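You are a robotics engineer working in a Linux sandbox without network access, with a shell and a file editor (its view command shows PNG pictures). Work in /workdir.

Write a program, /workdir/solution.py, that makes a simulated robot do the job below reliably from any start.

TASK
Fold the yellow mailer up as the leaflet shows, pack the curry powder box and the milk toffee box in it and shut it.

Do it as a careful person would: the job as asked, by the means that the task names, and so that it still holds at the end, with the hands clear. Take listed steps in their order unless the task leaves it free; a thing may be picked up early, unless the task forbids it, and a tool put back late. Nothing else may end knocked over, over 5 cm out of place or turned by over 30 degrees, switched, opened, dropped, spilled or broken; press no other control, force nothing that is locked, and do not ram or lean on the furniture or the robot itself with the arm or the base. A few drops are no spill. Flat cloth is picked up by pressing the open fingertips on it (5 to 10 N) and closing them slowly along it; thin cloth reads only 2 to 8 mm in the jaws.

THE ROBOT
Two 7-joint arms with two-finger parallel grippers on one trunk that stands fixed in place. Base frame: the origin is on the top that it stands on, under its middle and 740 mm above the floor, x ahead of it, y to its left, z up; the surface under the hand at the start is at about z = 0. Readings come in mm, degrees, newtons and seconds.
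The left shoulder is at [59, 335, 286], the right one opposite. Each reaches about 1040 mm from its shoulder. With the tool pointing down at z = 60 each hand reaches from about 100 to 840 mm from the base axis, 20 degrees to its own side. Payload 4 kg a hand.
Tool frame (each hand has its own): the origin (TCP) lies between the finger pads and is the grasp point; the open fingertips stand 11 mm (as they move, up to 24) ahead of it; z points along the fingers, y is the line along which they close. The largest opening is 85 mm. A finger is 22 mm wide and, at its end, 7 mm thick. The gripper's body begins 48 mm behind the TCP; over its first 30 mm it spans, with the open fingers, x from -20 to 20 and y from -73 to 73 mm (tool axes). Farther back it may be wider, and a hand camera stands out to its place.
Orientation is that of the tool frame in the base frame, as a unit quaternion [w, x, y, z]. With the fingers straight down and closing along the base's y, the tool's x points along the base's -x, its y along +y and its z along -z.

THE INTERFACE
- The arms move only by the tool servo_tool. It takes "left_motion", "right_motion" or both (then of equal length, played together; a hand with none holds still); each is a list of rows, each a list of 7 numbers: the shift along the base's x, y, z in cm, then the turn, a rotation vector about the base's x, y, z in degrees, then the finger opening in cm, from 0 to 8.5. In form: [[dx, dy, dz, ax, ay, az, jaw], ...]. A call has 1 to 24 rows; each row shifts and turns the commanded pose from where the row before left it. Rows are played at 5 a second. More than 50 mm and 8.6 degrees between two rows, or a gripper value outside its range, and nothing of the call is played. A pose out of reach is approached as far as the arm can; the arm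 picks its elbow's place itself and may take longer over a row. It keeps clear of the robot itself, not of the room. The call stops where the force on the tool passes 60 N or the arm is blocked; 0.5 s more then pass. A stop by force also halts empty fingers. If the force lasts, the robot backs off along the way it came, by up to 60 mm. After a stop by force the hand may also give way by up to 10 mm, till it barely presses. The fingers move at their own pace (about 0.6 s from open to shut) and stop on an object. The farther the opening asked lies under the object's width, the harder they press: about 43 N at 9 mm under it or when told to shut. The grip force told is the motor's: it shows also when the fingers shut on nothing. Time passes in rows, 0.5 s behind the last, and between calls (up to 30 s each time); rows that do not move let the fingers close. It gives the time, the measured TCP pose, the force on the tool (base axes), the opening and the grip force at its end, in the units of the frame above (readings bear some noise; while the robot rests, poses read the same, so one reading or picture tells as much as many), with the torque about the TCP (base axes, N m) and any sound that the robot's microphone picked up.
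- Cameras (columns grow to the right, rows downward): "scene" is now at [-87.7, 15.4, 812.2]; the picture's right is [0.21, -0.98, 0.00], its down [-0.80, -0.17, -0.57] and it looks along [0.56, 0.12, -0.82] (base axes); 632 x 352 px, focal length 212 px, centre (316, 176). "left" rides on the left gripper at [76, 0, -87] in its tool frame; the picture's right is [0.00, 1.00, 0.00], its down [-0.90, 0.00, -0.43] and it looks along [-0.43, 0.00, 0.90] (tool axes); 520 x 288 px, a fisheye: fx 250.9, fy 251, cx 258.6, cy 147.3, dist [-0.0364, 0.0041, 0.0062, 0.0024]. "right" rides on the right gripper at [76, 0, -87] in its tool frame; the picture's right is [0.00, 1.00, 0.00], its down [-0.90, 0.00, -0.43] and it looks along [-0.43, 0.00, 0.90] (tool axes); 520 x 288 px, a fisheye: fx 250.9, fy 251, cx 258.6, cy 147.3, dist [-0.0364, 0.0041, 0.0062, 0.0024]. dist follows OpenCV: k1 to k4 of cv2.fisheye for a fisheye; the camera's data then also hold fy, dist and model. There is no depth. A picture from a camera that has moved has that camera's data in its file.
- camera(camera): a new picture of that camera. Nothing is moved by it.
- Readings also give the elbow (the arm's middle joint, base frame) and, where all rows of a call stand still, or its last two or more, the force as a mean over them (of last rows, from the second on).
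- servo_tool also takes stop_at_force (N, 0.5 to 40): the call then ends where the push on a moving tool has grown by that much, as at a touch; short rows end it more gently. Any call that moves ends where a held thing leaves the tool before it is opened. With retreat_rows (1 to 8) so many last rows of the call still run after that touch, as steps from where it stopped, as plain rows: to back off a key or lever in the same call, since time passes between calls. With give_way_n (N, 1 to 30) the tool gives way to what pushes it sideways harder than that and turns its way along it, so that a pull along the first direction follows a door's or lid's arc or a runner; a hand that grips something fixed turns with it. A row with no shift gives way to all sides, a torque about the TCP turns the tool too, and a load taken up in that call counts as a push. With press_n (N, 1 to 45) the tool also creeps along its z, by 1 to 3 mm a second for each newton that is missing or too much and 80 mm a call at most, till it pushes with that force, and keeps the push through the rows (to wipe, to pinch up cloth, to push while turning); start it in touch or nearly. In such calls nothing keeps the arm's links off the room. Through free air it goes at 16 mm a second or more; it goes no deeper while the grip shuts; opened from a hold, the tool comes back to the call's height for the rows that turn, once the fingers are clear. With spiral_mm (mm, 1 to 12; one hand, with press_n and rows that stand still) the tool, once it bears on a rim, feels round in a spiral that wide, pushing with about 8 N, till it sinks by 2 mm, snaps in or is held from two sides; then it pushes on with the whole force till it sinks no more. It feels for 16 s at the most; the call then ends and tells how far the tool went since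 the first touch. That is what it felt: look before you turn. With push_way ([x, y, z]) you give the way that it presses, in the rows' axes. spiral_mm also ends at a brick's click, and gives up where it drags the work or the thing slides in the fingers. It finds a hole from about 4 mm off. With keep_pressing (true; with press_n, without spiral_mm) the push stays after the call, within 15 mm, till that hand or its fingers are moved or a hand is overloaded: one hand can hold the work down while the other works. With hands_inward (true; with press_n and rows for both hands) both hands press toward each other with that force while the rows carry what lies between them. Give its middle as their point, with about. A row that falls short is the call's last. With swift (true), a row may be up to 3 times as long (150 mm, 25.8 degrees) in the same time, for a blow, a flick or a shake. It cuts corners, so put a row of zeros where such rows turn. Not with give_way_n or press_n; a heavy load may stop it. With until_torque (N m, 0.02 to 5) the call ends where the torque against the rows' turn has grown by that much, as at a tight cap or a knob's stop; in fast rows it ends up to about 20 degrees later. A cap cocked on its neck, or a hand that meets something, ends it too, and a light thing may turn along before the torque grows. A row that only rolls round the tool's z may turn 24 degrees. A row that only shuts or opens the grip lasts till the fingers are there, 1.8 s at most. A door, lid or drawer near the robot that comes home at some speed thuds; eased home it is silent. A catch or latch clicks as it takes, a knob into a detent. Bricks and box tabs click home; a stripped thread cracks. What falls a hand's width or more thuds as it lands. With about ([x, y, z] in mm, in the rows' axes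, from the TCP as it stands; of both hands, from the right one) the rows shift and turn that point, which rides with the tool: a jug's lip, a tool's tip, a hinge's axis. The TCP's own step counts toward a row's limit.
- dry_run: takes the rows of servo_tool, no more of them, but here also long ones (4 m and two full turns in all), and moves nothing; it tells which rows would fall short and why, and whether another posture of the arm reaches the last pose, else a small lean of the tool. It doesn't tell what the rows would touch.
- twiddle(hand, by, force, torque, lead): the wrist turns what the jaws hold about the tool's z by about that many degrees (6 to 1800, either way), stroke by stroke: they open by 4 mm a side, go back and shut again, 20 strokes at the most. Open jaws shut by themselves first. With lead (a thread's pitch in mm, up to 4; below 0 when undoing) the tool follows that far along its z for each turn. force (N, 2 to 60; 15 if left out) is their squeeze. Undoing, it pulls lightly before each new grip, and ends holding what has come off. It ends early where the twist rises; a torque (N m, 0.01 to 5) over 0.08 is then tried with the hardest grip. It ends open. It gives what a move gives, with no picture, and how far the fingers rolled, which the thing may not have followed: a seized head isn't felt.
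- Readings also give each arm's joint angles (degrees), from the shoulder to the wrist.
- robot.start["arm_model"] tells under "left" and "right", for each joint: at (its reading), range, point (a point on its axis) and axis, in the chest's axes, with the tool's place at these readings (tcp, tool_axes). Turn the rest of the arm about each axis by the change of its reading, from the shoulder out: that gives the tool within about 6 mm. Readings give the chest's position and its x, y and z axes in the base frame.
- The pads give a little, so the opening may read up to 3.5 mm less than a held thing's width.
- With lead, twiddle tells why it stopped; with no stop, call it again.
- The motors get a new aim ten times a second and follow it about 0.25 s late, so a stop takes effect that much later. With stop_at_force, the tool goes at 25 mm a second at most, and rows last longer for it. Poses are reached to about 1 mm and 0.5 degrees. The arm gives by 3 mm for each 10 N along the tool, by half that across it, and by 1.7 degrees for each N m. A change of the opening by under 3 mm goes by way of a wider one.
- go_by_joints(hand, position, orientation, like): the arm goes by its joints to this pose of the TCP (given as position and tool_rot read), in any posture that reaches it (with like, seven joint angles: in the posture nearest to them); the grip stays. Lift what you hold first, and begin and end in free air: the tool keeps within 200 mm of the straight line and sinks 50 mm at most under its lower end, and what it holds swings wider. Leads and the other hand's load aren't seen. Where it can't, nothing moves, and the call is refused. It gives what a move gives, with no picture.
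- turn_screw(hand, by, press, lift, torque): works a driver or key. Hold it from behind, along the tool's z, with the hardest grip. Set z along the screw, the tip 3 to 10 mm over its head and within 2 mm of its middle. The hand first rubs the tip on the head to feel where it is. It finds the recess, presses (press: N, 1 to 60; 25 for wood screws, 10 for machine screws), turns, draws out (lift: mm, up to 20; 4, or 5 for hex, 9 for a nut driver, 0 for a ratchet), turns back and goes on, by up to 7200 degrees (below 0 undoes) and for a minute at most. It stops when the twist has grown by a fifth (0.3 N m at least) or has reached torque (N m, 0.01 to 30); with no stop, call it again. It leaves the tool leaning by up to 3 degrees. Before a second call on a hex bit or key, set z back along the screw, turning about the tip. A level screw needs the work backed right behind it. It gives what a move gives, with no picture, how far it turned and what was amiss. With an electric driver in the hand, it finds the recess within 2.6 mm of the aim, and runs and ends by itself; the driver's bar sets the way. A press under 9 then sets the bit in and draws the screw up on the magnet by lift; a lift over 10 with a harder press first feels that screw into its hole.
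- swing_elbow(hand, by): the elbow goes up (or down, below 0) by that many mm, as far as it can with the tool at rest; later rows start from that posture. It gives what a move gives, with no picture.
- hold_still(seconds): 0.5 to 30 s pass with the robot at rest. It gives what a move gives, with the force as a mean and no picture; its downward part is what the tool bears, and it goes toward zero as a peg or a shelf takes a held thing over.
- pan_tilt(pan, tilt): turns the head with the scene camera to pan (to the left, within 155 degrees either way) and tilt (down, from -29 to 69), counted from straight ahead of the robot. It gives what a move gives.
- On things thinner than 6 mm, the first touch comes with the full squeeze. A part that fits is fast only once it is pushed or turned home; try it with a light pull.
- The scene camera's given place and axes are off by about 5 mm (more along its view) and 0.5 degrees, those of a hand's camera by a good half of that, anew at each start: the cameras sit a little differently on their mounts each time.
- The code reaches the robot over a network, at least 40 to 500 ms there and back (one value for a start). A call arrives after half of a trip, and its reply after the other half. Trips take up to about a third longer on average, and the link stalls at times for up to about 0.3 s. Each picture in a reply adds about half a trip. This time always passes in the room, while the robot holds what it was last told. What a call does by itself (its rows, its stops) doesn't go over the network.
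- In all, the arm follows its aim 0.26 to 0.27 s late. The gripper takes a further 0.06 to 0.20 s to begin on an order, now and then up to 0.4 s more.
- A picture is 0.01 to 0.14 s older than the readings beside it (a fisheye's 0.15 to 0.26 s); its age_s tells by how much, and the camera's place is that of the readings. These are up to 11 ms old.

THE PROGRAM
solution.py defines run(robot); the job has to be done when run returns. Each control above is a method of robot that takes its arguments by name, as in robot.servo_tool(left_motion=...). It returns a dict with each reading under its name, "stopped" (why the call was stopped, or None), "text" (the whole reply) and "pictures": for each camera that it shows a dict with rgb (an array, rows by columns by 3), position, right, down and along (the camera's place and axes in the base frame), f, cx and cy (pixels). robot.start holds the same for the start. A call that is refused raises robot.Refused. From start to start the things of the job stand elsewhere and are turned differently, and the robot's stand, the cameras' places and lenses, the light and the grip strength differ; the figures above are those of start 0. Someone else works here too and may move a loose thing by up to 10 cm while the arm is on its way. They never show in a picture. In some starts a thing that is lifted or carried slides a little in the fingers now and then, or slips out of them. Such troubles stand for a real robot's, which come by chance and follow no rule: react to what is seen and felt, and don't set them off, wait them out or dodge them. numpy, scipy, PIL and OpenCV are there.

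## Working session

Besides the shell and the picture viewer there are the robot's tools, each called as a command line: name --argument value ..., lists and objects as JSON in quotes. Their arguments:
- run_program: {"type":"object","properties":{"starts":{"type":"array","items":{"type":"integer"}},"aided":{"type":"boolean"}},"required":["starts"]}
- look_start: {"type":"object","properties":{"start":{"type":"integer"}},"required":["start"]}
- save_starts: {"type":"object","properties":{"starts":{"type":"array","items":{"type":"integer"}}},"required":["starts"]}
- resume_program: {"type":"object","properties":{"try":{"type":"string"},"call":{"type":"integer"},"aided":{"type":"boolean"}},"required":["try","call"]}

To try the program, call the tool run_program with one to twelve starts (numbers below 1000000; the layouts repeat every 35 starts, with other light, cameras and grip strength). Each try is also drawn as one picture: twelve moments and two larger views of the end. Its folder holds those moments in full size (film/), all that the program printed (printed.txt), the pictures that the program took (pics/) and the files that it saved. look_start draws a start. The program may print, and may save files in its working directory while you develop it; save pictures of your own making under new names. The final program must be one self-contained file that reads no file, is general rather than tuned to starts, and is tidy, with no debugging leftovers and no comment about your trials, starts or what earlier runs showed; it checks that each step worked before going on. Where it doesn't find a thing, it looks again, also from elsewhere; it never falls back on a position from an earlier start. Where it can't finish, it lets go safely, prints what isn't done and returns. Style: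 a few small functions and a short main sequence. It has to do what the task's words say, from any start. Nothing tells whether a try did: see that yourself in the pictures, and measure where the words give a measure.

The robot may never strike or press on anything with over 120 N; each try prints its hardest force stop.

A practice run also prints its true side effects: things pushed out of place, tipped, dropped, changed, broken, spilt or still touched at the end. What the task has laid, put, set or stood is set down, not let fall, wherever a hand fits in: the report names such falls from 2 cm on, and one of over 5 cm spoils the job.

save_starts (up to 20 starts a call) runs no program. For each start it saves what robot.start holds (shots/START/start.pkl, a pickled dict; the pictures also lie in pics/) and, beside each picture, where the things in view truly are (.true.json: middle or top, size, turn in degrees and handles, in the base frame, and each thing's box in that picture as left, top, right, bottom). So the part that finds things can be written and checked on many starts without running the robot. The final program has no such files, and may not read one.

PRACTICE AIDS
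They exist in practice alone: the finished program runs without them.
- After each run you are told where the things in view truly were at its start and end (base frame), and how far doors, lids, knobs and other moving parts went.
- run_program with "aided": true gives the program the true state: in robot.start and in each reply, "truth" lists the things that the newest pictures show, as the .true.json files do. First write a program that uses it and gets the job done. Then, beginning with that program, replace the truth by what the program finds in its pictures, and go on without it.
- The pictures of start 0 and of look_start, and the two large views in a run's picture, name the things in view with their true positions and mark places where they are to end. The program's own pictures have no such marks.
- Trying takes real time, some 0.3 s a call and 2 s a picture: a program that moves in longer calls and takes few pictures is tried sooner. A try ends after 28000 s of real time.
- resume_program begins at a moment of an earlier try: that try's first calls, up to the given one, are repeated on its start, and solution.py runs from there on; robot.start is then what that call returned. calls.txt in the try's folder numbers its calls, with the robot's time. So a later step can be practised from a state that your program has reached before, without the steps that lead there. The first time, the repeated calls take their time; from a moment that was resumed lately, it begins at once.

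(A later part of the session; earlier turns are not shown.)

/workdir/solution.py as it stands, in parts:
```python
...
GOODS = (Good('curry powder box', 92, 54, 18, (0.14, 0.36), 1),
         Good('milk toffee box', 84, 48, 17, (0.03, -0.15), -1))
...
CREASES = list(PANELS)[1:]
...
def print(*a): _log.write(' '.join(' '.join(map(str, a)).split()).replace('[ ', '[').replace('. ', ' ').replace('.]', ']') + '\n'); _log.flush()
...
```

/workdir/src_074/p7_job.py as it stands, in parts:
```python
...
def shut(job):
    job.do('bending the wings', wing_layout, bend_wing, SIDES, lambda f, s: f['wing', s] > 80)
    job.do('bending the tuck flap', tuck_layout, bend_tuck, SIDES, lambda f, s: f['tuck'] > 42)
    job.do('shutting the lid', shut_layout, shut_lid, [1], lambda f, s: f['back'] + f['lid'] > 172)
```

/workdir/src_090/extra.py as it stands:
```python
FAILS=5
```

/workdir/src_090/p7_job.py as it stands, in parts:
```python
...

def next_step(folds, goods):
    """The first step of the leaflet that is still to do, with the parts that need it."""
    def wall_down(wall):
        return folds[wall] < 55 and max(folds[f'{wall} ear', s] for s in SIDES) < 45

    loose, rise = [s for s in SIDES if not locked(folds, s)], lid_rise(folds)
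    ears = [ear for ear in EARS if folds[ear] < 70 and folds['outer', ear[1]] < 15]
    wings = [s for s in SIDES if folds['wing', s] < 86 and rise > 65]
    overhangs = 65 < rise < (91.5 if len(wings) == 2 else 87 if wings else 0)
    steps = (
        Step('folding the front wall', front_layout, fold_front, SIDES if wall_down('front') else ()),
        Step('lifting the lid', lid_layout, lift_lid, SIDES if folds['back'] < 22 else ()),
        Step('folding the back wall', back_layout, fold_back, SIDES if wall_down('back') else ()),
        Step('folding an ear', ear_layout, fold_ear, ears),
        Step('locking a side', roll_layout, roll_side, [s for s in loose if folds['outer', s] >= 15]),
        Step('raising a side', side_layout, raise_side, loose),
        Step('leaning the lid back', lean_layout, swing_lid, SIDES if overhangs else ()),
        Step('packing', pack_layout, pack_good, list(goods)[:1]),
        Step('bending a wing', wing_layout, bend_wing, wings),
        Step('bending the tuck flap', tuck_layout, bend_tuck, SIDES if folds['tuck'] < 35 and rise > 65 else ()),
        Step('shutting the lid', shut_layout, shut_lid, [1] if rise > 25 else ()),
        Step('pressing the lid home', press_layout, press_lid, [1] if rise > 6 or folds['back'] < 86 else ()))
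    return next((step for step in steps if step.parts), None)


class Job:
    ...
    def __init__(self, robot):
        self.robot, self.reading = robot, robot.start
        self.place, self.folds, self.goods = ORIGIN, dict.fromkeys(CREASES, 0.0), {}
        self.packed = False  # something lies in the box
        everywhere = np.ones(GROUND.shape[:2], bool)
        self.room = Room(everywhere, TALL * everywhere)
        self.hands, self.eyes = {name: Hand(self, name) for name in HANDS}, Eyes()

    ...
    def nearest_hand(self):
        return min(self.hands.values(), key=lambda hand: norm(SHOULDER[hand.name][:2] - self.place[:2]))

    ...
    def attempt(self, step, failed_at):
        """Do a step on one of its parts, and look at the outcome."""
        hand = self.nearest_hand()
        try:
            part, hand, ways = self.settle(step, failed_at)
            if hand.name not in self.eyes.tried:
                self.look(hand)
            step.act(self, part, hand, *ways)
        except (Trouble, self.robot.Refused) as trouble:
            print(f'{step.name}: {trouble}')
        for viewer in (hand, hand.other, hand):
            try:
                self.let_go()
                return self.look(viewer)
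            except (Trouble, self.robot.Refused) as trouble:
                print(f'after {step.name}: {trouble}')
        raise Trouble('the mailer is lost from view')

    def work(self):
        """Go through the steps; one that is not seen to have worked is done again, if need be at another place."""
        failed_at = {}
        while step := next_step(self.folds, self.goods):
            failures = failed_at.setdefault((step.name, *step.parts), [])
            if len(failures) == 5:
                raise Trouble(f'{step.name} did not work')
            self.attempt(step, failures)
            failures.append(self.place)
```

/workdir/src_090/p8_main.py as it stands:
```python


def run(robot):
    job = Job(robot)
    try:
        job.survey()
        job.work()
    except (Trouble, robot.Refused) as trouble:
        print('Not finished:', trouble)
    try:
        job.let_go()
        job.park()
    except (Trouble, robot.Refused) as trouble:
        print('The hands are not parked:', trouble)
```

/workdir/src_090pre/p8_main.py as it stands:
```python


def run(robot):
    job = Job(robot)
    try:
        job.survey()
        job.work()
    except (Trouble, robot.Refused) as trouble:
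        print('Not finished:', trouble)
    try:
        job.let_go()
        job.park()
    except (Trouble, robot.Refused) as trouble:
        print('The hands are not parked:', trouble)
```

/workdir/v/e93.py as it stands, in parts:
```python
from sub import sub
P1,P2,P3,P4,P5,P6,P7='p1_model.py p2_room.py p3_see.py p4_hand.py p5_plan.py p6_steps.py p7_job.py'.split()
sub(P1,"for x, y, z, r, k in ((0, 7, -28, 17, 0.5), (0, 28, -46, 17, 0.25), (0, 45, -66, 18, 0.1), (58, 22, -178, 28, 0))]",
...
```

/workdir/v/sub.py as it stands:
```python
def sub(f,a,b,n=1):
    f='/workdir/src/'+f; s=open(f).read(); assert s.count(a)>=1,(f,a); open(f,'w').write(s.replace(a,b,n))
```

View /workdir/runs/090_start53/film.png

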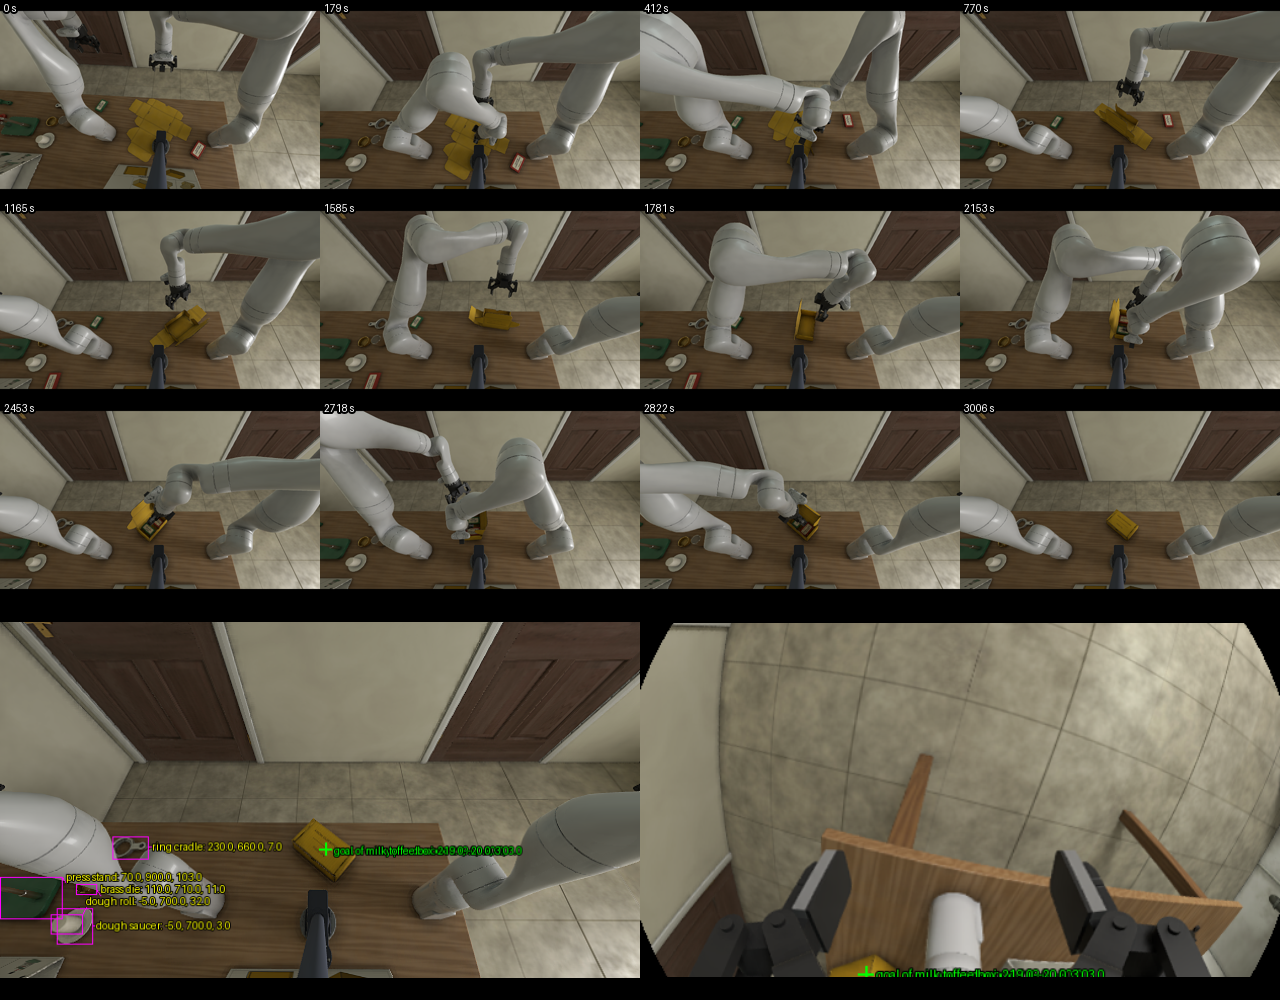

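```bash
cd /workdir/v; python - <<'E'
from sub import sub
P='p7_job.py'
sub(P,'''def next_step(folds, goods):
    """The first step of the leaflet that is still to do, with the parts that need it."""''','''def steps_to_do(folds, goods):
    """The steps of the leaflet that are still to do, in their order, each with the parts that need it."""''')
sub(P,"    return next((step for step in steps if step.parts), None)","    return [step for step in steps if step.parts]")
sub(P,"dict.fromkeys(CREASES, 0.0), {}\n","dict.fromkeys(CREASES, 0.0), dict.fromkeys(GOODS)\n")
sub(P,'''        while step := next_step(self.folds, self.goods):
            failures''','''        while steps := steps_to_do(self.folds, self.goods):
            step = steps[0]
            failures''')
sub(P,'''        hand = self.nearest_hand()
        try:
            part, hand''','''        print(f"{self.reading['time']:.0f} s: {step.name}")
        hand = self.nearest_hand()
        try:
            part, hand''')
sub(P,"            print(f'{step.name}: {trouble}')","            print(f'    {trouble}')")
sub(P,"                print(f'after {step.name}: {trouble}')","                print(f'    afterwards {trouble}')")
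sub('p8_main.py','''        job.work()
    except (Trouble, robot.Refused) as trouble:
        print('Not finished:', trouble)''','''        job.work()
        print('The mailer is packed and shut. Its back wall and lid are folded by',
              f"{job.folds['back']:.0f} and {job.folds['lid']:.0f} degrees.")
    except (Trouble, robot.Refused) as trouble:
        print(f'Stopped: {trouble}. Not done:', ', '.join(step.name for step in steps_to_do(job.folds, job.goods)))''')
E
cd ..; echo "def next_step(f, g): return (steps_to_do(f, g) or [None])[0]" >> src/extra.py; ./b.sh False; (cd v; timeout 200 python fake.py | tail -1); cat src/p[0-9]*.py > solution.py; python -m pyflakes solution.py; awk 'length>120' solution.py; tail -62 solution.py; grep -n "self.goods\|job.goods" solution.py | head -40; cp -r src src_091; cp solution.py final_091.py
```

```text
[21, 6]
        raise Trouble('the mailer would not move to where there is room')

    def let_go(self):
        """Take the hands off the card; a good that is still held is set down beside the box."""
        for hand in self.hands.values():
            if hand.loaded:
                self.put_back(hand)
            hand.let_go()

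    def put_back(self, hand):
        good = min(self.goods, key=lambda good: abs(good.width - hand.read('opening')))
        pose = best_pick(self, good, self.goods[good], hands=[hand.name])[2]
        hand.shift(max(0, 90 - hand.pose()[2]) * Z)
        hand.go(np.r_[pose[:6], hand.jaw] + 30 * UP)
        hand.touch(36, 4)
        release(hand, good, 45)

    def attempt(self, step, failed_at):
        """Do a step on one of its parts, and look at the outcome."""
        print(f"{self.reading['time']:.0f} s: {step.name}")
        hand = self.nearest_hand()
        try:
            part, hand, ways = self.settle(step, failed_at)
            if hand.name not in self.eyes.tried:
                self.look(hand)
            step.act(self, part, hand, *ways)
        except (Trouble, self.robot.Refused) as trouble:
            print(f'    {trouble}')
        for viewer in (hand, hand.other, hand):
            try:
                self.let_go()
                return self.look(viewer)
            except (Trouble, self.robot.Refused) as trouble:
                print(f'    afterwards {trouble}')
        raise Trouble('the mailer is lost from view')

    def work(self):
        """Go through the steps; one that is not seen to have worked is done again, if need be at another place."""
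        failed_at = {}
        while steps := steps_to_do(self.folds, self.goods):
            step = steps[0]
            failures = failed_at.setdefault((step.name, *step.parts), [])
            if len(failures) == 5:
                raise Trouble(f'{step.name} did not work')
            self.attempt(step, failures)
            failures.append(self.place)


def run(robot):
    job = Job(robot)
    try:
        job.survey()
        job.work()
        print('The mailer is packed and shut. Its back wall and lid are folded by',
              f"{job.folds['back']:.0f} and {job.folds['lid']:.0f} degrees.")
    except (Trouble, robot.Refused) as trouble:
        print(f'Stopped: {trouble}. Not done:', ', '.join(step.name for step in steps_to_do(job.folds, job.goods)))
    try:
        job.let_go()
        job.park()
    except (Trouble, robot.Refused) as trouble:
        print('The hands are not parked:', trouble)
1711:        cost, hand, pose = best_pick(job, good, job.goods[good], upright)
1717:        pose = best_pick(job, good, job.goods[good], upright, [hand.name])[2]
1743:        job.goods[good] = hand.measured()[[0, 1, 5]]
1753:    others = [round_good(place) for other, place in job.goods.items() if other != good]
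1783:    job.goods[good] = there[[0, 1, 5]]
1812:    job.goods[good] = hand.measured()[[0, 1, 5]]
1816:    if (np.abs(placed(inverse(job.place), job.goods[good])[:2]) > (65, 20)).any():
1818:    del job.goods[good]
1858:        self.place, self.folds, self.goods = ORIGIN, dict.fromkeys(CREASES, 0.0), dict.fromkeys(GOODS)
1890:        self.goods = {good: self.hunt(good, pictures) for good in GOODS}
1891:        own = [placed(self.place, card_points(self.folds)), *map(round_good, self.goods.values())]
1911:        expected = self.goods[good]
1912:        score, self.goods[good] = locate_good(good, self.picture(hand.name), expected, 250)
1914:            return norm(self.goods[good][:2] - expected[:2])
1916:        self.goods[good] = self.hunt(good, self.look_round())
2000:        for good, place in list(self.goods.items()):
2009:        if best_pick(self, good, self.goods[good], upright=True)[0] > 200:
2011:        return [best_pick(self, good, self.goods[good], upright=True)[1].name]
2044:        good = min(self.goods, key=lambda good: abs(good.width - hand.read('opening')))
2045:        pose = best_pick(self, good, self.goods[good], hands=[hand.name])[2]
2073:        while steps := steps_to_do(self.folds, self.goods):
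2090:        print(f'Stopped: {trouble}. Not done:', ', '.join(step.name for step in steps_to_do(job.folds, job.goods)))
python3.13: No module named pyflakes
```

run_program --starts '[80,81,82,83,84,85,86,87,88,89,90,91]' --aided false

```text
start 80: the program ran to its end; ended at 2283 s after 1146 calls; force stops 0; side effects: none; picture: runs/091_start80/film.png
truly, at the start (base frame, mm): yellow mailer middle [502.0, 420.0, 2.0], turned -175.0 degrees; curry powder box middle [901.0, 486.0, 9.0], turned 138.0 degrees; yellow mailer inside top [502.0, 417.0, 3.0], turned -175.0 degrees; milk toffee box middle [261.0, 271.0, 9.0], turned 94.0 degrees; leaflet middle [530.0, 46.0, 133.0], turned 180.0 degrees; yellow mailer right front ear middle [388.0, 492.0, 2.0], turned to -0.0 degrees (shut 90.0, open 0.0); yellow mailer front wall middle [495.0, 502.0, 2.0], turned to 0.0 degrees (shut 90.0, open 0.0); yellow mailer right outer wall middle [383.0, 411.0, 2.0], turned to -0.0 degrees (shut 90.0, open 0.0); yellow mailer right wall top middle [349.0, 408.0, 2.0], turned to -0.0 degrees (shut 90.0, open 0.0); yellow mailer tuck flap middle [522.0, 182.0, 2.0], turned to -0.0 degrees (shut 90.0, open 0.0); yellow mailer right inner wall middle [317.0, 405.0, 2.0], turned to -0.0 degrees (shut 90.0, open 0.0); yellow mailer right lid wing middle [416.0, 250.0, 2.0], turned to 0.0 degrees (shut 90.0, open 0.0); leaflet middle [530.0, -162.0, 133.0], turned 0.0 degrees; yellow mailer lid middle [515.0, 259.0, 2.0], turned to -0.0 degrees (shut 90.0, open 0.0); yellow mailer left front ear middle [602.0, 510.0, 2.0], turned to -0.0 degrees (shut 90.0, open 0.0); yellow mailer right back ear middle [401.0, 331.0, 2.0], turned to 0.0 degrees (shut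 90.0, open 0.0)
truly, at the end (base frame, mm): wide pierced sleeve middle [195.0, -455.0, 38.0], turned 0.0 degrees; yellow mailer right wall top middle [326.0, 391.0, 63.0], turned to 89.5 degrees (shut 90.0, open 0.0)
truly, parts that move: yellow mailer right front ear turns from 90 (shut) to 0 (open) degrees: -0 at the start, -78.1 to 162 on the way, 89.4 at the end; yellow mailer front wall turns from 90 (shut) to 0 (open) degrees: 0 at the start, 0 to 161.1 on the way, 89.2 at the end; yellow mailer right outer wall turns from 90 (shut) to 0 (open) degrees: -0 at the start, -0 to 90.5 on the way, 89.5 at the end; yellow mailer right wall top turns from 90 (shut) to 0 (open) degrees: -0 at the start, -0 to 93.2 on the way, 89.5 at the end; yellow mailer tuck flap turns from 90 (shut) to 0 (open) degrees: -0 at the start, -12.2 to 120.5 on the way, 88.1 at the end; yellow mailer right inner wall turns from 90 (shut) to 0 (open) degrees: -0 at the start, -0 to 137.4 on the way, 89.9 at the end; yellow mailer right lid wing turns from 90 (shut) to 0 (open) degrees: 0 at the start, -1.6 to 163 on the way, 93.4 at the end; yellow mailer lid turns from 90 (shut) to 0 (open) degrees: -0 at the start, -7.1 to 91.4 on the way, 91.4 at the end
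53 s: folding the front wall
174 s: lifting the lid
382 s: folding the back wall
472 s: folding an ear
586 s: folding an ear
665 s: folding an ear
786 s: folding an ear
918 s: raising a side
1066 s: locking a side
1201 s: raising a side
1356 s: locking a side
1454 s: packing
1534 s: packing
1665 s: bending a wing
1815 s: bending a wing
1960 s: bending the tuck flap
2081 s: shutting the lid
The mailer is packed and shut. Its back wall and lid are folded by 91 and 90 degrees.

start 81: the program ran to its end; ended at 2450 s after 1170 calls; force stops 0; side effects: none; picture: runs/091_start81/film.png
truly, at the start (base frame, mm): yellow mailer middle [519.0, 473.0, 2.0], turned -171.0 degrees; curry powder box middle [830.0, 376.0, 9.0], turned 27.0 degrees; yellow mailer inside top [520.0, 469.0, 3.0], turned -171.0 degrees; milk toffee box middle [328.0, 256.0, 9.0], turned -27.0 degrees; leaflet middle [530.0, 46.0, 133.0], turned 180.0 degrees; yellow mailer right front ear middle [400.0, 535.0, 2.0], turned to -0.0 degrees (shut 90.0, open 0.0); yellow mailer front wall middle [506.0, 553.0, 2.0], turned to 0.0 degrees (shut 90.0, open 0.0); yellow mailer right outer wall middle [402.0, 453.0, 2.0], turned to -0.0 degrees (shut 90.0, open 0.0); yellow mailer right wall top middle [368.0, 448.0, 2.0], turned to -0.0 degrees (shut 90.0, open 0.0); yellow mailer right inner wall middle [336.0, 443.0, 2.0], turned to -0.0 degrees (shut 90.0, open 0.0); yellow mailer left front ear middle [612.0, 569.0, 2.0], turned to -0.0 degrees (shut 90.0, open 0.0); yellow mailer right back ear middle [426.0, 376.0, 2.0], turned to 0.0 degrees (shut 90.0, open 0.0); yellow mailer back wall middle [532.0, 391.0, 2.0], turned to -0.0 degrees (shut 90.0, open 0.0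); yellow mailer left outer wall middle [637.0, 492.0, 2.0], turned to -0.0 degrees (shut 90.0, open 0.0); yellow mailer left wall top middle [670.0, 497.0, 2.0], turned to -0.0 degrees (shut 90.0, open 0.0); yellow mailer left back ear middle [638.0, 410.0, 2.0], turned to 0.0 degrees (shut 90.0, open 0.0)
truly, at the end (base frame, mm): wide pierced sleeve middle [195.0, -455.0, 38.0], turned 0.0 degrees; yellow mailer right wall top middle [320.0, 439.0, 63.0], turned to 88.1 degrees (shut 90.0, open 0.0); yellow mailer front wall middle [380.0, 519.0, 32.0], turned to 89.1 degrees (shut 90.0, open 0.0); yellow mailer right outer wall middle [317.0, 437.0, 32.0], turned to 89.5 degrees (shut 90.0, open 0.0); yellow mailer right inner wall middle [324.0, 440.0, 33.0], turned to 91.2 degrees (shut 90.0, open 0.0); yellow mailer lid middle [399.0, 470.0, 60.0], turned to 91.4 degrees (shut 90.0, open 0.0)
truly, parts that move: yellow mailer right front ear turns from 90 (shut) to 0 (open) degrees: -0 at the start, -77.8 to 167.5 on the way, 89.4 at the end; yellow mailer front wall turns from 90 (shut) to 0 (open) degrees: 0 at the start, 0 to 161 on the way, 89.1 at the end; yellow mailer right outer wall turns from 90 (shut) to 0 (open) degrees: -0 at the start, -0.1 to 90.5 on the way, 89.5 at the end; yellow mailer right wall top turns from 90 (shut) to 0 (open) degrees: -0 at the start, -0.2 to 91.1 on the way, 88.1 at the end; yellow mailer right inner wall turns from 90 (shut) to 0 (open) degrees: -0 at the start, -0 to 134 on the way, 91.2 at the end; yellow mailer left front ear turns from 90 (shut) to 0 (open) degrees: -0 at the start, -77.8 to 160.3 on the way, 89.4 at the end; yellow mailer right back ear turns from 90 (shut) to 0 (open) degrees: 0 at the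 start, -27.9 to 172 on the way, 89.5 at the end; yellow mailer back wall turns from 90 (shut) to 0 (open) degrees: -0 at the start, -0 to 148.5 on the way, 91.3 at the end
59 s: folding the front wall
256 s: lifting the lid
433 s: folding the back wall
529 s: folding an ear
646 s: folding an ear
736 s: folding an ear
893 s: folding an ear
1087 s: raising a side
1209 s: locking a side
1321 s: raising a side
1497 s: locking a side
1650 s: packing
1731 s: packing
1796 s: bending a wing
1946 s: bending a wing
2096 s: bending the tuck flap
2238 s: shutting the lid
The mailer is packed and shut. Its back wall and lid are folded by 90 and 88 degrees.

start 82: the program ran to its end; ended at 2556 s after 1179 calls; force stops 0; side effects: none; picture: runs/091_start82/film.png
truly, at the start (base frame, mm): yellow mailer middle [466.0, 427.0, 2.0], turned -174.0 degrees; curry powder box middle [843.0, 416.0, 9.0], turned 21.0 degrees; yellow mailer inside top [466.0, 423.0, 3.0], turned -174.0 degrees; milk toffee box middle [213.0, 219.0, 9.0], turned -95.0 degrees; leaflet middle [530.0, 46.0, 133.0], turned 180.0 degrees; yellow mailer right front ear middle [350.0, 496.0, 2.0], turned to -0.0 degrees (shut 90.0, open 0.0); yellow mailer front wall middle [457.0, 509.0, 2.0], turned to 0.0 degrees (shut 90.0, open 0.0); yellow mailer right outer wall middle [348.0, 414.0, 2.0], turned to -0.0 degrees (shut 90.0, open 0.0); yellow mailer right wall top middle [314.0, 411.0, 2.0], turned to -0.0 degrees (shut 90.0, open 0.0); yellow mailer right inner wall middle [281.0, 407.0, 2.0], turned to -0.0 degrees (shut 90.0, open 0.0); yellow mailer right back ear middle [368.0, 336.0, 2.0], turned to 0.0 degrees (shut 90.0, open 0.0); yellow mailer back wall middle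 [475.0, 346.0, 2.0], turned to -0.0 degrees (shut 90.0, open 0.0); leaflet middle [530.0, -162.0, 133.0], turned 0.0 degrees; yellow mailer left front ear middle [564.0, 519.0, 2.0], turned to -0.0 degrees (shut 90.0, open 0.0); yellow mailer left outer wall middle [584.0, 440.0, 2.0], turned to -0.0 degrees (shut 90.0, open 0.0); yellow mailer left wall top middle [618.0, 444.0, 2.0], turned to -0.0 degrees (shut 90.0, open 0.0)
truly, at the end (base frame, mm): wide pierced sleeve middle [195.0, -455.0, 38.0], turned 0.0 degrees
truly, parts that move: yellow mailer right front ear turns from 90 (shut) to 0 (open) degrees: -0 at the start, -78.5 to 167.1 on the way, 89.4 at the end; yellow mailer front wall turns from 90 (shut) to 0 (open) degrees: 0 at the start, 0 to 161.2 on the way, 89.1 at the end; yellow mailer right outer wall turns from 90 (shut) to 0 (open) degrees: -0 at the start, -0.1 to 90.5 on the way, 89.5 at the end; yellow mailer right wall top turns from 90 (shut) to 0 (open) degrees: -0 at the start, -0 to 92.8 on the way, 88.3 at the end; yellow mailer right inner wall turns from 90 (shut) to 0 (open) degrees: -0 at the start, -0 to 133 on the way, 91 at the end; yellow mailer right back ear turns from 90 (shut) to 0 (open) degrees: 0 at the start, -32 to 172 on the way, 89.5 at the end; yellow mailer back wall turns from 90 (shut) to 0 (open) degrees: -0 at the start, -0 to 149.6 on the way, 91.3 at the end; yellow mailer left front ear turns from 90 (shut) to 0 (open) degrees: -0 at the start, -78.5 to 158.2 on the way, 89.4 at the end
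59 s: folding the front wall
192 s: lifting the lid
    the milk toffee box slipped out of the fingers
275 s: lifting the lid
450 s: folding the back wall
556 s: folding an ear
684 s: folding an ear
770 s: folding an ear
995 s: folding an ear
1147 s: raising a side
1268 s: locking a side
1400 s: raising a side
1544 s: locking a side
1701 s: packing
1782 s: packing
1883 s: bending a wing
2042 s: bending a wing
2196 s: bending the tuck flap
2330 s: shutting the lid
The mailer is packed and shut. Its back wall and lid are folded by 91 and 90 degrees.

start 83: the program ran to its end; ended at 2594 s after 1318 calls; force stops 0; side effects: none; picture: runs/091_start83/film.png
truly, at the start (base frame, mm): yellow mailer middle [208.0, 60.0, 2.0], turned 88.0 degrees; curry powder box middle [192.0, -253.0, 9.0], turned 26.0 degrees; yellow mailer inside top [204.0, 60.0, 3.0], turned 88.0 degrees; milk toffee box middle [4.0, 233.0, 9.0], turned -176.0 degrees; yellow mailer right front ear middle [292.0, 164.0, 2.0], turned to -0.0 degrees (shut 90.0, open 0.0); yellow mailer right inner wall middle [214.0, 245.0, 2.0], turned to -0.0 degrees (shut 90.0, open 0.0); yellow mailer left front ear middle [284.0, -51.0, 2.0], turned to -0.0 degrees (shut 90.0, open 0.0); yellow mailer right wall top middle [213.0, 212.0, 2.0], turned to -0.0 degrees (shut 90.0, open 0.0); yellow mailer right outer wall middle [212.0, 179.0, 2.0], turned to -0.0 degrees (shut 90.0, open 0.0); yellow mailer front wall middle [289.0, 57.0, 2.0], turned to 0.0 degrees (shut 90.0, open 0.0); yellow mailer left inner wall middle [201.0, -126.0, 2.0], turned to -0.0 degrees (shut 90.0, open 0.0); yellow mailer left wall top middle [202.0, -93.0, 2.0], turned to -0.0 degrees (shut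 90.0, open 0.0); yellow mailer left outer wall middle [203.0, -59.0, 2.0], turned to -0.0 degrees (shut 90.0, open 0.0); yellow mailer right back ear middle [131.0, 170.0, 2.0], turned to 0.0 degrees (shut 90.0, open 0.0)
truly, at the end (base frame, mm): brass die middle [110.0, 710.0, 11.0], turned 90.0 degrees; ring cradle middle [230.0, 660.0, 7.0], turned 94.0 degrees; dough roll middle [-5.0, 700.0, 32.0], turned 90.0 degrees; dough saucer middle [-5.0, 700.0, 3.0], turned 90.0 degrees; press stand middle [70.0, 900.0, 103.0], turned 90.0 degrees
truly, parts that move: yellow mailer right front ear turns from 90 (shut) to 0 (open) degrees: -0 at the start, -76.2 to 163.2 on the way, 89.4 at the end; yellow mailer right inner wall turns from 90 (shut) to 0 (open) degrees: -0 at the start, -0 to 137.8 on the way, 91 at the end; yellow mailer left front ear turns from 90 (shut) to 0 (open) degrees: -0 at the start, -76.2 to 159.8 on the way, 89.4 at the end; yellow mailer right wall top turns from 90 (shut) to 0 (open) degrees: -0 at the start, -0.1 to 92.7 on the way, 88.3 at the end; yellow mailer right outer wall turns from 90 (shut) to 0 (open) degrees: -0 at the start, -0.2 to 90.5 on the way, 89.5 at the end; yellow mailer front wall turns from 90 (shut) to 0 (open) degrees: 0 at the start, 0 to 160.5 on the way, 89.2 at the end; yellow mailer left inner wall turns from 90 (shut) to 0 (open) degrees: -0 at the start, -0 to 137 on the way, 89.8 at the end; yellow mailer left wall top turns from 90 (shut) to 0 (open) degrees: -0 at the start, -0 to 94.9 on the way, 89.5 at the end
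60 s: folding the front wall
    the edge of the card was not felt
222 s: folding the front wall
404 s: lifting the lid
574 s: folding the back wall
696 s: folding an ear
802 s: folding an ear
928 s: folding an ear
1014 s: folding an ear
    the curry powder box slipped out of the fingers
1091 s: folding an ear
1197 s: raising a side
1304 s: locking a side
1398 s: raising a side
1547 s: locking a side
1677 s: leaning the lid back
1787 s: packing
1920 s: packing
1991 s: bending a wing
2122 s: bending a wing
2277 s: bending the tuck flap
2403 s: shutting the lid
The mailer is packed and shut. Its back wall and lid are folded by 91 and 86 degrees.

start 84: the program ran to its end; ended at 2529 s after 1157 calls; force stops 0; side effects: none; picture: runs/091_start84/film.png
truly, at the start (base frame, mm): yellow mailer middle [511.0, 444.0, 2.0], turned 177.0 degrees; curry powder box middle [892.0, 246.0, 9.0], turned 40.0 degrees; yellow mailer inside top [511.0, 440.0, 3.0], turned 177.0 degrees; milk toffee box middle [222.0, 335.0, 9.0], turned -137.0 degrees; leaflet middle [530.0, 46.0, 133.0], turned 180.0 degrees; leaflet middle [530.0, -162.0, 133.0], turned 0.0 degrees; yellow mailer right front ear middle [408.0, 530.0, 2.0], turned to -0.0 degrees (shut 90.0, open 0.0); yellow mailer tuck flap middle [500.0, 205.0, 2.0], turned to -0.0 degrees (shut 90.0, open 0.0); yellow mailer front wall middle [515.0, 526.0, 2.0], turned to 0.0 degrees (shut 90.0, open 0.0); yellow mailer right outer wall middle [392.0, 450.0, 2.0], turned to -0.0 degrees (shut 90.0, open 0.0); yellow mailer right wall top middle [359.0, 451.0, 2.0], turned to -0.0 degrees (shut 90.0, open 0.0); yellow mailer right inner wall middle [326.0, 453.0, 2.0], turned to -0.0 degrees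 (shut 90.0, open 0.0); yellow mailer right lid wing middle [405.0, 286.0, 2.0], turned to 0.0 degrees (shut 90.0, open 0.0); yellow mailer lid middle [504.0, 282.0, 2.0], turned to -0.0 degrees (shut 90.0, open 0.0); yellow mailer left front ear middle [622.0, 520.0, 2.0], turned to -0.0 degrees (shut 90.0, open 0.0); yellow mailer right back ear middle [400.0, 369.0, 2.0], turned to 0.0 degrees (shut 90.0, open 0.0)
truly, at the end (base frame, mm): wide pierced sleeve middle [195.0, -455.0, 38.0], turned 0.0 degrees; yellow mailer right wall top middle [384.0, 452.0, 63.0], turned to 88.7 degrees (shut 90.0, open 0.0)
truly, parts that move: yellow mailer right front ear turns from 90 (shut) to 0 (open) degrees: -0 at the start, -77.9 to 167.7 on the way, 89.4 at the end; yellow mailer tuck flap turns from 90 (shut) to 0 (open) degrees: -0 at the start, -11.9 to 124.7 on the way, 88.2 at the end; yellow mailer front wall turns from 90 (shut) to 0 (open) degrees: 0 at the start, 0 to 161.1 on the way, 89.1 at the end; yellow mailer right outer wall turns from 90 (shut) to 0 (open) degrees: -0 at the start, -0.1 to 90.5 on the way, 89.5 at the end; yellow mailer right wall top turns from 90 (shut) to 0 (open) degrees: -0 at the start, -0.1 to 92.6 on the way, 88.7 at the end; yellow mailer right inner wall turns from 90 (shut) to 0 (open) degrees: -0 at the start, -0.1 to 136.9 on the way, 90.6 at the end; yellow mailer right lid wing turns from 90 (shut) to 0 (open) degrees: 0 at the start, -1.8 to 161.3 on the way, 92.8 at the end; yellow mailer lid turns from 90 (shut) to 0 (open) degrees: -0 at the start, -4.8 to 91.4 on the way, 91.4 at the end
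59 s: folding the front wall
190 s: lifting the lid
418 s: folding the back wall
518 s: folding an ear
645 s: folding an ear
738 s: folding an ear
905 s: folding an ear
1059 s: raising a side
1182 s: locking a side
1296 s: raising a side
1516 s: locking a side
1670 s: packing
1768 s: packing
1887 s: bending a wing
2041 s: bending a wing
2186 s: bending the tuck flap
2316 s: shutting the lid
The mailer is packed and shut. Its back wall and lid are folded by 91 and 91 degrees.

start 85: the program ran to its end; ended at 3701 s after 1617 calls; force stops 0; side effects: none; picture: runs/091_start85/film.png
truly, at the start (base frame, mm): yellow mailer middle [92.0, -134.0, 2.0], turned -90.0 degrees; curry powder box middle [230.0, 150.0, 9.0], turned -115.0 degrees; yellow mailer inside top [96.0, -134.0, 3.0], turned -90.0 degrees; milk toffee box middle [201.0, -301.0, 9.0], turned -126.0 degrees; leaflet middle [454.0, -70.0, 133.0], turned -90.0 degrees; leaflet middle [661.0, -70.0, 133.0], turned 90.0 degrees; dough roll middle [255.0, -750.0, 32.0], turned -90.0 degrees; dough saucer middle [255.0, -750.0, 3.0], turned -90.0 degrees; yellow mailer tuck flap middle [332.0, -135.0, 2.0], turned to -0.0 degrees (shut 90.0, open 0.0); leaflet middle [429.0, -950.0, 133.0], turned -90.0 degrees; steel barrel middle [140.0, -650.0, 35.0], turned -90.0 degrees; yellow mailer left lid wing middle [255.0, -35.0, 2.0], turned to 0.0 degrees (shut 90.0, open 0.0); yellow mailer lid middle [255.0, -134.0, 2.0], turned to -0.0 degrees (shut 90.0, open 0.0)
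truly, at the end (base frame, mm): yellow mailer middle [567.0, -421.0, 2.0], turned 104.0 degrees; curry powder box middle [554.0, -384.0, 12.0], turned 14.0 degrees; yellow mailer inside top [563.0, -422.0, 3.0], turned 104.0 degrees; milk toffee box middle [568.0, -458.0, 12.0], turned -166.0 degrees; steel barrel middle [140.0, -650.0, 35.0], turned -90.0 degrees; dough roll middle [255.0, -750.0, 32.0], turned -90.0 degrees; brass die middle [140.0, -760.0, 11.0], turned -90.0 degrees; ring cradle middle [20.0, -710.0, 7.0], turned -86.0 degrees; dough saucer middle [255.0, -750.0, 3.0], turned -90.0 degrees; press stand middle [180.0, -950.0, 103.0], turned -90.0 degrees
truly, parts that move: yellow mailer tuck flap turns from 90 (shut) to 0 (open) degrees: -0 at the start, -14.1 to 119.3 on the way, 88.2 at the end; yellow mailer left lid wing turns from 90 (shut) to 0 (open) degrees: 0 at the start, 0 to 165.5 on the way, 95.2 at the end; yellow mailer lid turns from 90 (shut) to 0 (open) degrees: -0 at the start, -6.8 to 91.4 on the way, 91.4 at the end; yellow mailer right lid wing turns from 90 (shut) to 0 (open) degrees: 0 at the start, -1.2 to 158.7 on the way, 91.7 at the end; yellow mailer right back ear turns from 90 (shut) to 0 (open) degrees: 0 at the start, -46.3 to 172 on the way, 89.4 at the end; yellow mailer right inner wall turns from 90 (shut) to 0 (open) degrees: -0 at the start, -0 to 134.9 on the way, 90.9 at the end; yellow mailer right wall top turns from 90 (shut) to 0 (open) degrees: -0 at the start, -0.3 to 92.8 on the way, 88.4 at the end; yellow mailer right outer wall turns from 90 (shut) to 0 (open) degrees: -0 at the start, -0 to 90.5 on the way, 89.5 at the end
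73 s: folding the front wall
654 s: lifting the lid
944 s: folding the back wall
1087 s: folding an ear
1220 s: folding an ear
1385 s: folding an ear
    the ear jammed
1526 s: folding an ear
1673 s: folding an ear
1960 s: folding an ear
2086 s: raising a side
2216 s: locking a side
2387 s: raising a side
2534 s: locking a side
2743 s: packing
2826 s: packing
2936 s: bending a wing
3045 s: bending a wing
3207 s: bending the tuck flap
3377 s: shutting the lid
The mailer is packed and shut. Its back wall and lid are folded by 91 and 92 degrees.

start 86: the simulator could not run this start; take another

start 87: the simulator could not run this start; take another

start 88: the program ran to its end; ended at 2361 s after 1157 calls; force stops 0; side effects: none; picture: runs/091_start88/film.png
truly, at the start (base frame, mm): yellow mailer middle [178.0, 22.0, 2.0], turned 64.0 degrees; curry powder box middle [-2.0, -220.0, 9.0], turned -34.0 degrees; yellow mailer inside top [174.0, 23.0, 3.0], turned 64.0 degrees; milk toffee box middle [243.0, 423.0, 9.0], turned -20.0 degrees; yellow mailer right front ear middle [297.0, 84.0, 2.0], turned to -0.0 degrees (shut 90.0, open 0.0); yellow mailer front wall middle [251.0, -14.0, 2.0], turned to 0.0 degrees (shut 90.0, open 0.0); yellow mailer right outer wall middle [229.0, 129.0, 2.0], turned to -0.0 degrees (shut 90.0, open 0.0); yellow mailer right wall top middle [244.0, 159.0, 2.0], turned to -0.0 degrees (shut 90.0, open 0.0); yellow mailer left front ear middle [204.0, -110.0, 2.0], turned to -0.0 degrees (shut 90.0, open 0.0); yellow mailer right inner wall middle [258.0, 189.0, 2.0], turned to -0.0 degrees (shut 90.0, open 0.0); yellow mailer left outer wall middle [126.0, -86.0, 2.0], turned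 to -0.0 degrees (shut 90.0, open 0.0); yellow mailer right back ear middle [152.0, 153.0, 2.0], turned to 0.0 degrees (shut 90.0, open 0.0); yellow mailer back wall middle [104.0, 57.0, 2.0], turned to -0.0 degrees (shut 90.0, open 0.0); yellow mailer left wall top middle [111.0, -116.0, 2.0], turned to -0.0 degrees (shut 90.0, open 0.0); yellow mailer left inner wall middle [97.0, -146.0, 2.0], turned to -0.0 degrees (shut 90.0, open 0.0); yellow mailer left back ear middle [58.0, -40.0, 2.0], turned to 0.0 degrees (shut 90.0, open 0.0)
truly, at the end (base frame, mm): yellow mailer middle [222.0, -20.0, 2.0], turned -128.0 degrees; curry powder box middle [199.0, -55.0, 12.0], turned 143.0 degrees; yellow mailer inside top [225.0, -22.0, 3.0], turned -128.0 degrees; milk toffee box middle [249.0, 3.0, 12.0], turned -38.0 degrees; brass die middle [110.0, 710.0, 11.0], turned 90.0 degrees; ring cradle middle [230.0, 660.0, 7.0], turned 94.0 degrees; dough roll middle [-5.0, 700.0, 32.0], turned 90.0 degrees; dough saucer middle [-5.0, 700.0, 3.0], turned 90.0 degrees; press stand middle [70.0, 900.0, 103.0], turned 90.0 degrees
truly, parts that move: yellow mailer right front ear turns from 90 (shut) to 0 (open) degrees: -0 at the start, -78.6 to 165.4 on the way, 89.4 at the end; yellow mailer front wall turns from 90 (shut) to 0 (open) degrees: 0 at the start, 0 to 161.3 on the way, 89.4 at the end; yellow mailer right outer wall turns from 90 (shut) to 0 (open) degrees: -0 at the start, -0.2 to 90.5 on the way, 89.6 at the end; yellow mailer right wall top turns from 90 (shut) to 0 (open) degrees: -0 at the start, -0 to 91.6 on the way, 85.7 at the end; yellow mailer left front ear turns from 90 (shut) to 0 (open) degrees: -0 at the start, -78.6 to 160.8 on the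 way, 89.4 at the end; yellow mailer right inner wall turns from 90 (shut) to 0 (open) degrees: -0 at the start, -0 to 136.3 on the way, 93.6 at the end; yellow mailer left outer wall turns from 90 (shut) to 0 (open) degrees: -0 at the start, -0.1 to 90.5 on the way, 89.6 at the end; yellow mailer right back ear turns from 90 (shut) to 0 (open) degrees: 0 at the start, -29.6 to 167.5 on the way, 89.6 at the end
60 s: folding the front wall
234 s: lifting the lid
448 s: folding the back wall
564 s: folding an ear
673 s: folding an ear
777 s: folding an ear
895 s: folding an ear
1068 s: raising a side
1176 s: locking a side
1287 s: raising a side
1439 s: locking a side
1570 s: packing
1634 s: packing
1739 s: bending a wing
1880 s: bending a wing
2032 s: bending the tuck flap
2157 s: shutting the lid
The mailer is packed and shut. Its back wall and lid are folded by 91 and 86 degrees.

start 89: the program ran to its end; ended at 2914 s after 1466 calls; force stops 0; side effects: none; picture: runs/091_start89/film.png
truly, at the start (base frame, mm): yellow mailer middle [83.0, 163.0, 2.0], turned -78.0 degrees; curry powder box middle [285.0, 420.0, 9.0], turned -114.0 degrees; yellow mailer inside top [87.0, 163.0, 3.0], turned -78.0 degrees; milk toffee box middle [49.0, -218.0, 9.0], turned 113.0 degrees; leaflet middle [454.0, 130.0, 133.0], turned -90.0 degrees; yellow mailer right lid wing middle [263.0, 98.0, 2.0], turned to 0.0 degrees (shut 90.0, open 0.0); yellow mailer right back ear middle [184.0, 74.0, 2.0], turned to 0.0 degrees (shut 90.0, open 0.0); yellow mailer tuck flap middle [318.0, 211.0, 2.0], turned to -0.0 degrees (shut 90.0, open 0.0); yellow mailer lid middle [242.0, 195.0, 2.0], turned to -0.0 degrees (shut 90.0, open 0.0); leaflet middle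 [661.0, 130.0, 133.0], turned 90.0 degrees; yellow mailer right inner wall middle [121.0, -19.0, 2.0], turned to -0.0 degrees (shut 90.0, open 0.0); yellow mailer right wall top middle [114.0, 13.0, 2.0], turned to -0.0 degrees (shut 90.0, open 0.0); yellow mailer right outer wall middle [107.0, 46.0, 2.0], turned to -0.0 degrees (shut 90.0, open 0.0); yellow mailer back wall middle [164.0, 179.0, 2.0], turned to -0.0 degrees (shut 90.0, open 0.0); yellow mailer left lid wing middle [222.0, 293.0, 2.0], turned to 0.0 degrees (shut 90.0, open 0.0)
truly, at the end (base frame, mm): yellow mailer middle [571.0, -301.0, 2.0], turned 119.0 degrees; curry powder box middle [547.0, -265.0, 12.0], turned -151.0 degrees; yellow mailer inside top [567.0, -303.0, 3.0], turned 119.0 degrees; milk toffee box middle [581.0, -335.0, 12.0], turned 30.0 degrees; press stand middle [180.0, -750.0, 103.0], turned -90.0 degrees; dough roll middle [255.0, -550.0, 32.0], turned -90.0 degrees; brass die middle [140.0, -560.0, 11.0], turned -90.0 degrees; dough saucer middle [255.0, -550.0, 3.0], turned -90.0 degrees; leaflet middle [429.0, -750.0, 133.0], turned -90.0 degrees; steel barrel middle [140.0, -450.0, 35.0], turned -90.0 degrees; ring cradle middle [20.0, -510.0, 7.0], turned -86.0 degrees
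truly, parts that move: yellow mailer right lid wing turns from 90 (shut) to 0 (open) degrees: 0 at the start, -2.9 to 163.6 on the way, 93.4 at the end; yellow mailer right back ear turns from 90 (shut) to 0 (open) degrees: 0 at the start, -37.7 to 171.6 on the way, 89.4 at the end; yellow mailer tuck flap turns from 90 (shut) to 0 (open) degrees: -0 at the start, -12.5 to 121.4 on the way, 88.2 at the end; yellow mailer lid turns from 90 (shut) to 0 (open) degrees: -0 at the start, -2.9 to 91.4 on the way, 91.4 at the end; yellow mailer right inner wall turns from 90 (shut) to 0 (open) degrees: -0 at the start, -0 to 135.9 on the way, 90.5 at the end; yellow mailer right wall top turns from 90 (shut) to 0 (open) degrees: -0 at the start, -0.4 to 93.8 on the way, 88.8 at the end; yellow mailer right outer wall turns from 90 (shut) to 0 (open) degrees: -0 at the start, -0.1 to 90.5 on the way, 89.5 at the end; yellow mailer back wall turns from 90 (shut) to 0 (open) degrees: -0 at the start, -0 to 151.2 on the way, 91.3 at the end
58 s: folding the front wall
709 s: lifting the lid
956 s: folding the back wall
1082 s: folding an ear
1204 s: folding an ear
1325 s: folding an ear
1495 s: folding an ear
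1589 s: raising a side
1713 s: locking a side
1836 s: raising a side
2014 s: locking a side
2118 s: packing
2198 s: packing
2272 s: bending a wing
2411 s: bending a wing
2558 s: bending the tuck flap
2691 s: shutting the lid
The mailer is packed and shut. Its back wall and lid are folded by 91 and 89 degrees.

start 90: the program ran to its end; ended at 2399 s after 1227 calls; force stops 0; side effects: none; picture: runs/091_start90/film.png
truly, at the start (base frame, mm): yellow mailer middle [530.0, 431.0, 2.0], turned 168.0 degrees; curry powder box middle [785.0, 269.0, 9.0], turned -51.0 degrees; yellow mailer inside top [529.0, 427.0, 3.0], turned 168.0 degrees; milk toffee box middle [226.0, 331.0, 9.0], turned 114.0 degrees; leaflet middle [530.0, 46.0, 133.0], turned 180.0 degrees; yellow mailer right front ear middle [441.0, 531.0, 2.0], turned to -0.0 degrees (shut 90.0, open 0.0); leaflet middle [530.0, -162.0, 133.0], turned 0.0 degrees; yellow mailer tuck flap middle [482.0, 197.0, 2.0], turned to -0.0 degrees (shut 90.0, open 0.0); yellow mailer right wall top middle [380.0, 462.0, 2.0], turned to -0.0 degrees (shut 90.0, open 0.0); yellow mailer right inner wall middle [348.0, 468.0, 2.0], turned to -0.0 degrees (shut 90.0, open 0.0); yellow mailer right outer wall middle [414.0, 455.0, 2.0], turned to -0.0 degrees (shut 90.0, open 0.0); yellow mailer front wall middle [546.0, 511.0, 2.0], turned to 0.0 degrees (shut 90.0, open 0.0); yellow mailer right lid wing middle [400.0, 292.0, 2.0], turned to 0.0 degrees (shut 90.0, open 0.0); yellow mailer lid middle [498.0, 272.0, 2.0], turned to -0.0 degrees (shut 90.0, open 0.0); yellow mailer right back ear middle [409.0, 374.0, 2.0], turned to 0.0 degrees (shut 90.0, open 0.0); yellow mailer left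 front ear middle [652.0, 488.0, 2.0], turned to -0.0 degrees (shut 90.0, open 0.0)
truly, at the end (base frame, mm): wide pierced sleeve middle [195.0, -455.0, 38.0], turned 0.0 degrees; yellow mailer right wall top middle [325.0, 432.0, 63.0], turned to 86.0 degrees (shut 90.0, open 0.0); yellow mailer front wall middle [381.0, 514.0, 32.0], turned to 89.1 degrees (shut 90.0, open 0.0); yellow mailer right outer wall middle [322.0, 430.0, 32.0], turned to 89.6 degrees (shut 90.0, open 0.0); yellow mailer right inner wall middle [328.0, 433.0, 33.0], turned to 93.3 degrees (shut 90.0, open 0.0); yellow mailer lid middle [403.0, 466.0, 60.0], turned to 91.4 degrees (shut 90.0, open 0.0)
truly, parts that move: yellow mailer right front ear turns from 90 (shut) to 0 (open) degrees: -0 at the start, -77.1 to 168.5 on the way, 89.4 at the end; yellow mailer tuck flap turns from 90 (shut) to 0 (open) degrees: -0 at the start, -12 to 117.9 on the way, 88.2 at the end; yellow mailer right wall top turns from 90 (shut) to 0 (open) degrees: -0 at the start, -0.1 to 90.8 on the way, 86 at the end; yellow mailer right inner wall turns from 90 (shut) to 0 (open) degrees: -0 at the start, -0.1 to 137.2 on the way, 93.3 at the end; yellow mailer right outer wall turns from 90 (shut) to 0 (open) degrees: -0 at the start, -0 to 90.5 on the way, 89.6 at the end; yellow mailer front wall turns from 90 (shut) to 0 (open) degrees: 0 at the start, 0 to 160.8 on the way, 89.1 at the end; yellow mailer right lid wing turns from 90 (shut) to 0 (open) degrees: 0 at the start, -2.1 to 159.2 on the way, 91.2 at the end; yellow mailer lid turns from 90 (shut) to 0 (open) degrees: -0 at the start, -10.6 to 91.4 on the way, 91.4 at the end
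54 s: folding the front wall
179 s: lifting the lid
390 s: folding the back wall
481 s: folding an ear
    the ear jammed
599 s: folding an ear
714 s: folding an ear
795 s: folding an ear
953 s: folding an ear
1126 s: raising a side
1270 s: locking a side
1416 s: raising a side
1506 s: locking a side
1643 s: packing
1714 s: packing
1818 s: bending a wing
1961 s: bending a wing
2099 s: bending the tuck flap
2216 s: shutting the lid
The mailer is packed and shut. Its back wall and lid are folded by 90 and 86 degrees.

start 91: the program ran to its end; ended at 2413 s after 1201 calls; force stops 0; side effects: none; picture: runs/091_start91/film.png
truly, at the start (base frame, mm): yellow mailer middle [482.0, 437.0, 2.0], turned 162.0 degrees; curry powder box middle [862.0, 284.0, 9.0], turned 114.0 degrees; yellow mailer inside top [481.0, 433.0, 3.0], turned 162.0 degrees; milk toffee box middle [229.0, 295.0, 9.0], turned -20.0 degrees; leaflet middle [530.0, 46.0, 133.0], turned 180.0 degrees; yellow mailer right front ear middle [405.0, 547.0, 2.0], turned to -0.0 degrees (shut 90.0, open 0.0); yellow mailer front wall middle [508.0, 514.0, 2.0], turned to 0.0 degrees (shut 90.0, open 0.0); yellow mailer tuck flap middle [407.0, 210.0, 2.0], turned to -0.0 degrees (shut 90.0, open 0.0); leaflet middle [530.0, -162.0, 133.0], turned 0.0 degrees; yellow mailer right outer wall middle [369.0, 474.0, 2.0], turned to -0.0 degrees (shut 90.0, open 0.0); yellow mailer right wall top middle [337.0, 485.0, 2.0], turned to -0.0 degrees (shut 90.0, open 0.0); yellow mailer right inner wall middle [306.0, 495.0, 2.0], turned to -0.0 degrees (shut 90.0, open 0.0); yellow mailer lid middle [431.0, 283.0, 2.0], turned to -0.0 degrees (shut 90.0, open 0.0); yellow mailer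 left front ear middle [609.0, 480.0, 2.0], turned to -0.0 degrees (shut 90.0, open 0.0); yellow mailer left lid wing middle [525.0, 251.0, 2.0], turned to 0.0 degrees (shut 90.0, open 0.0); yellow mailer right lid wing middle [337.0, 314.0, 2.0], turned to 0.0 degrees (shut 90.0, open 0.0)
truly, at the end (base frame, mm): wide pierced sleeve middle [195.0, -455.0, 38.0], turned 0.0 degrees
truly, parts that move: yellow mailer right front ear turns from 90 (shut) to 0 (open) degrees: -0 at the start, -77.8 to 167.4 on the way, 89.4 at the end; yellow mailer front wall turns from 90 (shut) to 0 (open) degrees: 0 at the start, 0 to 161 on the way, 88.7 at the end; yellow mailer tuck flap turns from 90 (shut) to 0 (open) degrees: -0 at the start, -11.6 to 115.9 on the way, 88.2 at the end; yellow mailer right outer wall turns from 90 (shut) to 0 (open) degrees: -0 at the start, -0.1 to 90.5 on the way, 89.5 at the end; yellow mailer right wall top turns from 90 (shut) to 0 (open) degrees: -0 at the start, -0.1 to 92.5 on the way, 87.9 at the end; yellow mailer right inner wall turns from 90 (shut) to 0 (open) degrees: -0 at the start, -0 to 133.7 on the way, 91.4 at the end; yellow mailer lid turns from 90 (shut) to 0 (open) degrees: -0 at the start, -6.1 to 91.4 on the way, 91.4 at the end; yellow mailer left front ear turns from 90 (shut) to 0 (open) degrees: -0 at the start, -77.8 to 159.3 on the way, 89.4 at the end
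58 s: folding the front wall
206 s: lifting the lid
369 s: folding the back wall
470 s: folding an ear
591 s: folding an ear
673 s: folding an ear
888 s: folding an ear
1068 s: raising a side
1179 s: locking a side
1284 s: raising a side
1415 s: locking a side
1561 s: packing
    the curry powder box slipped out of the fingers
1605 s: packing
1704 s: packing
1812 s: bending a wing
1956 s: bending a wing
2094 s: bending the tuck flap
2212 s: shutting the lid
The mailer is packed and shut. Its back wall and lid are folded by 91 and 92 degrees.
```

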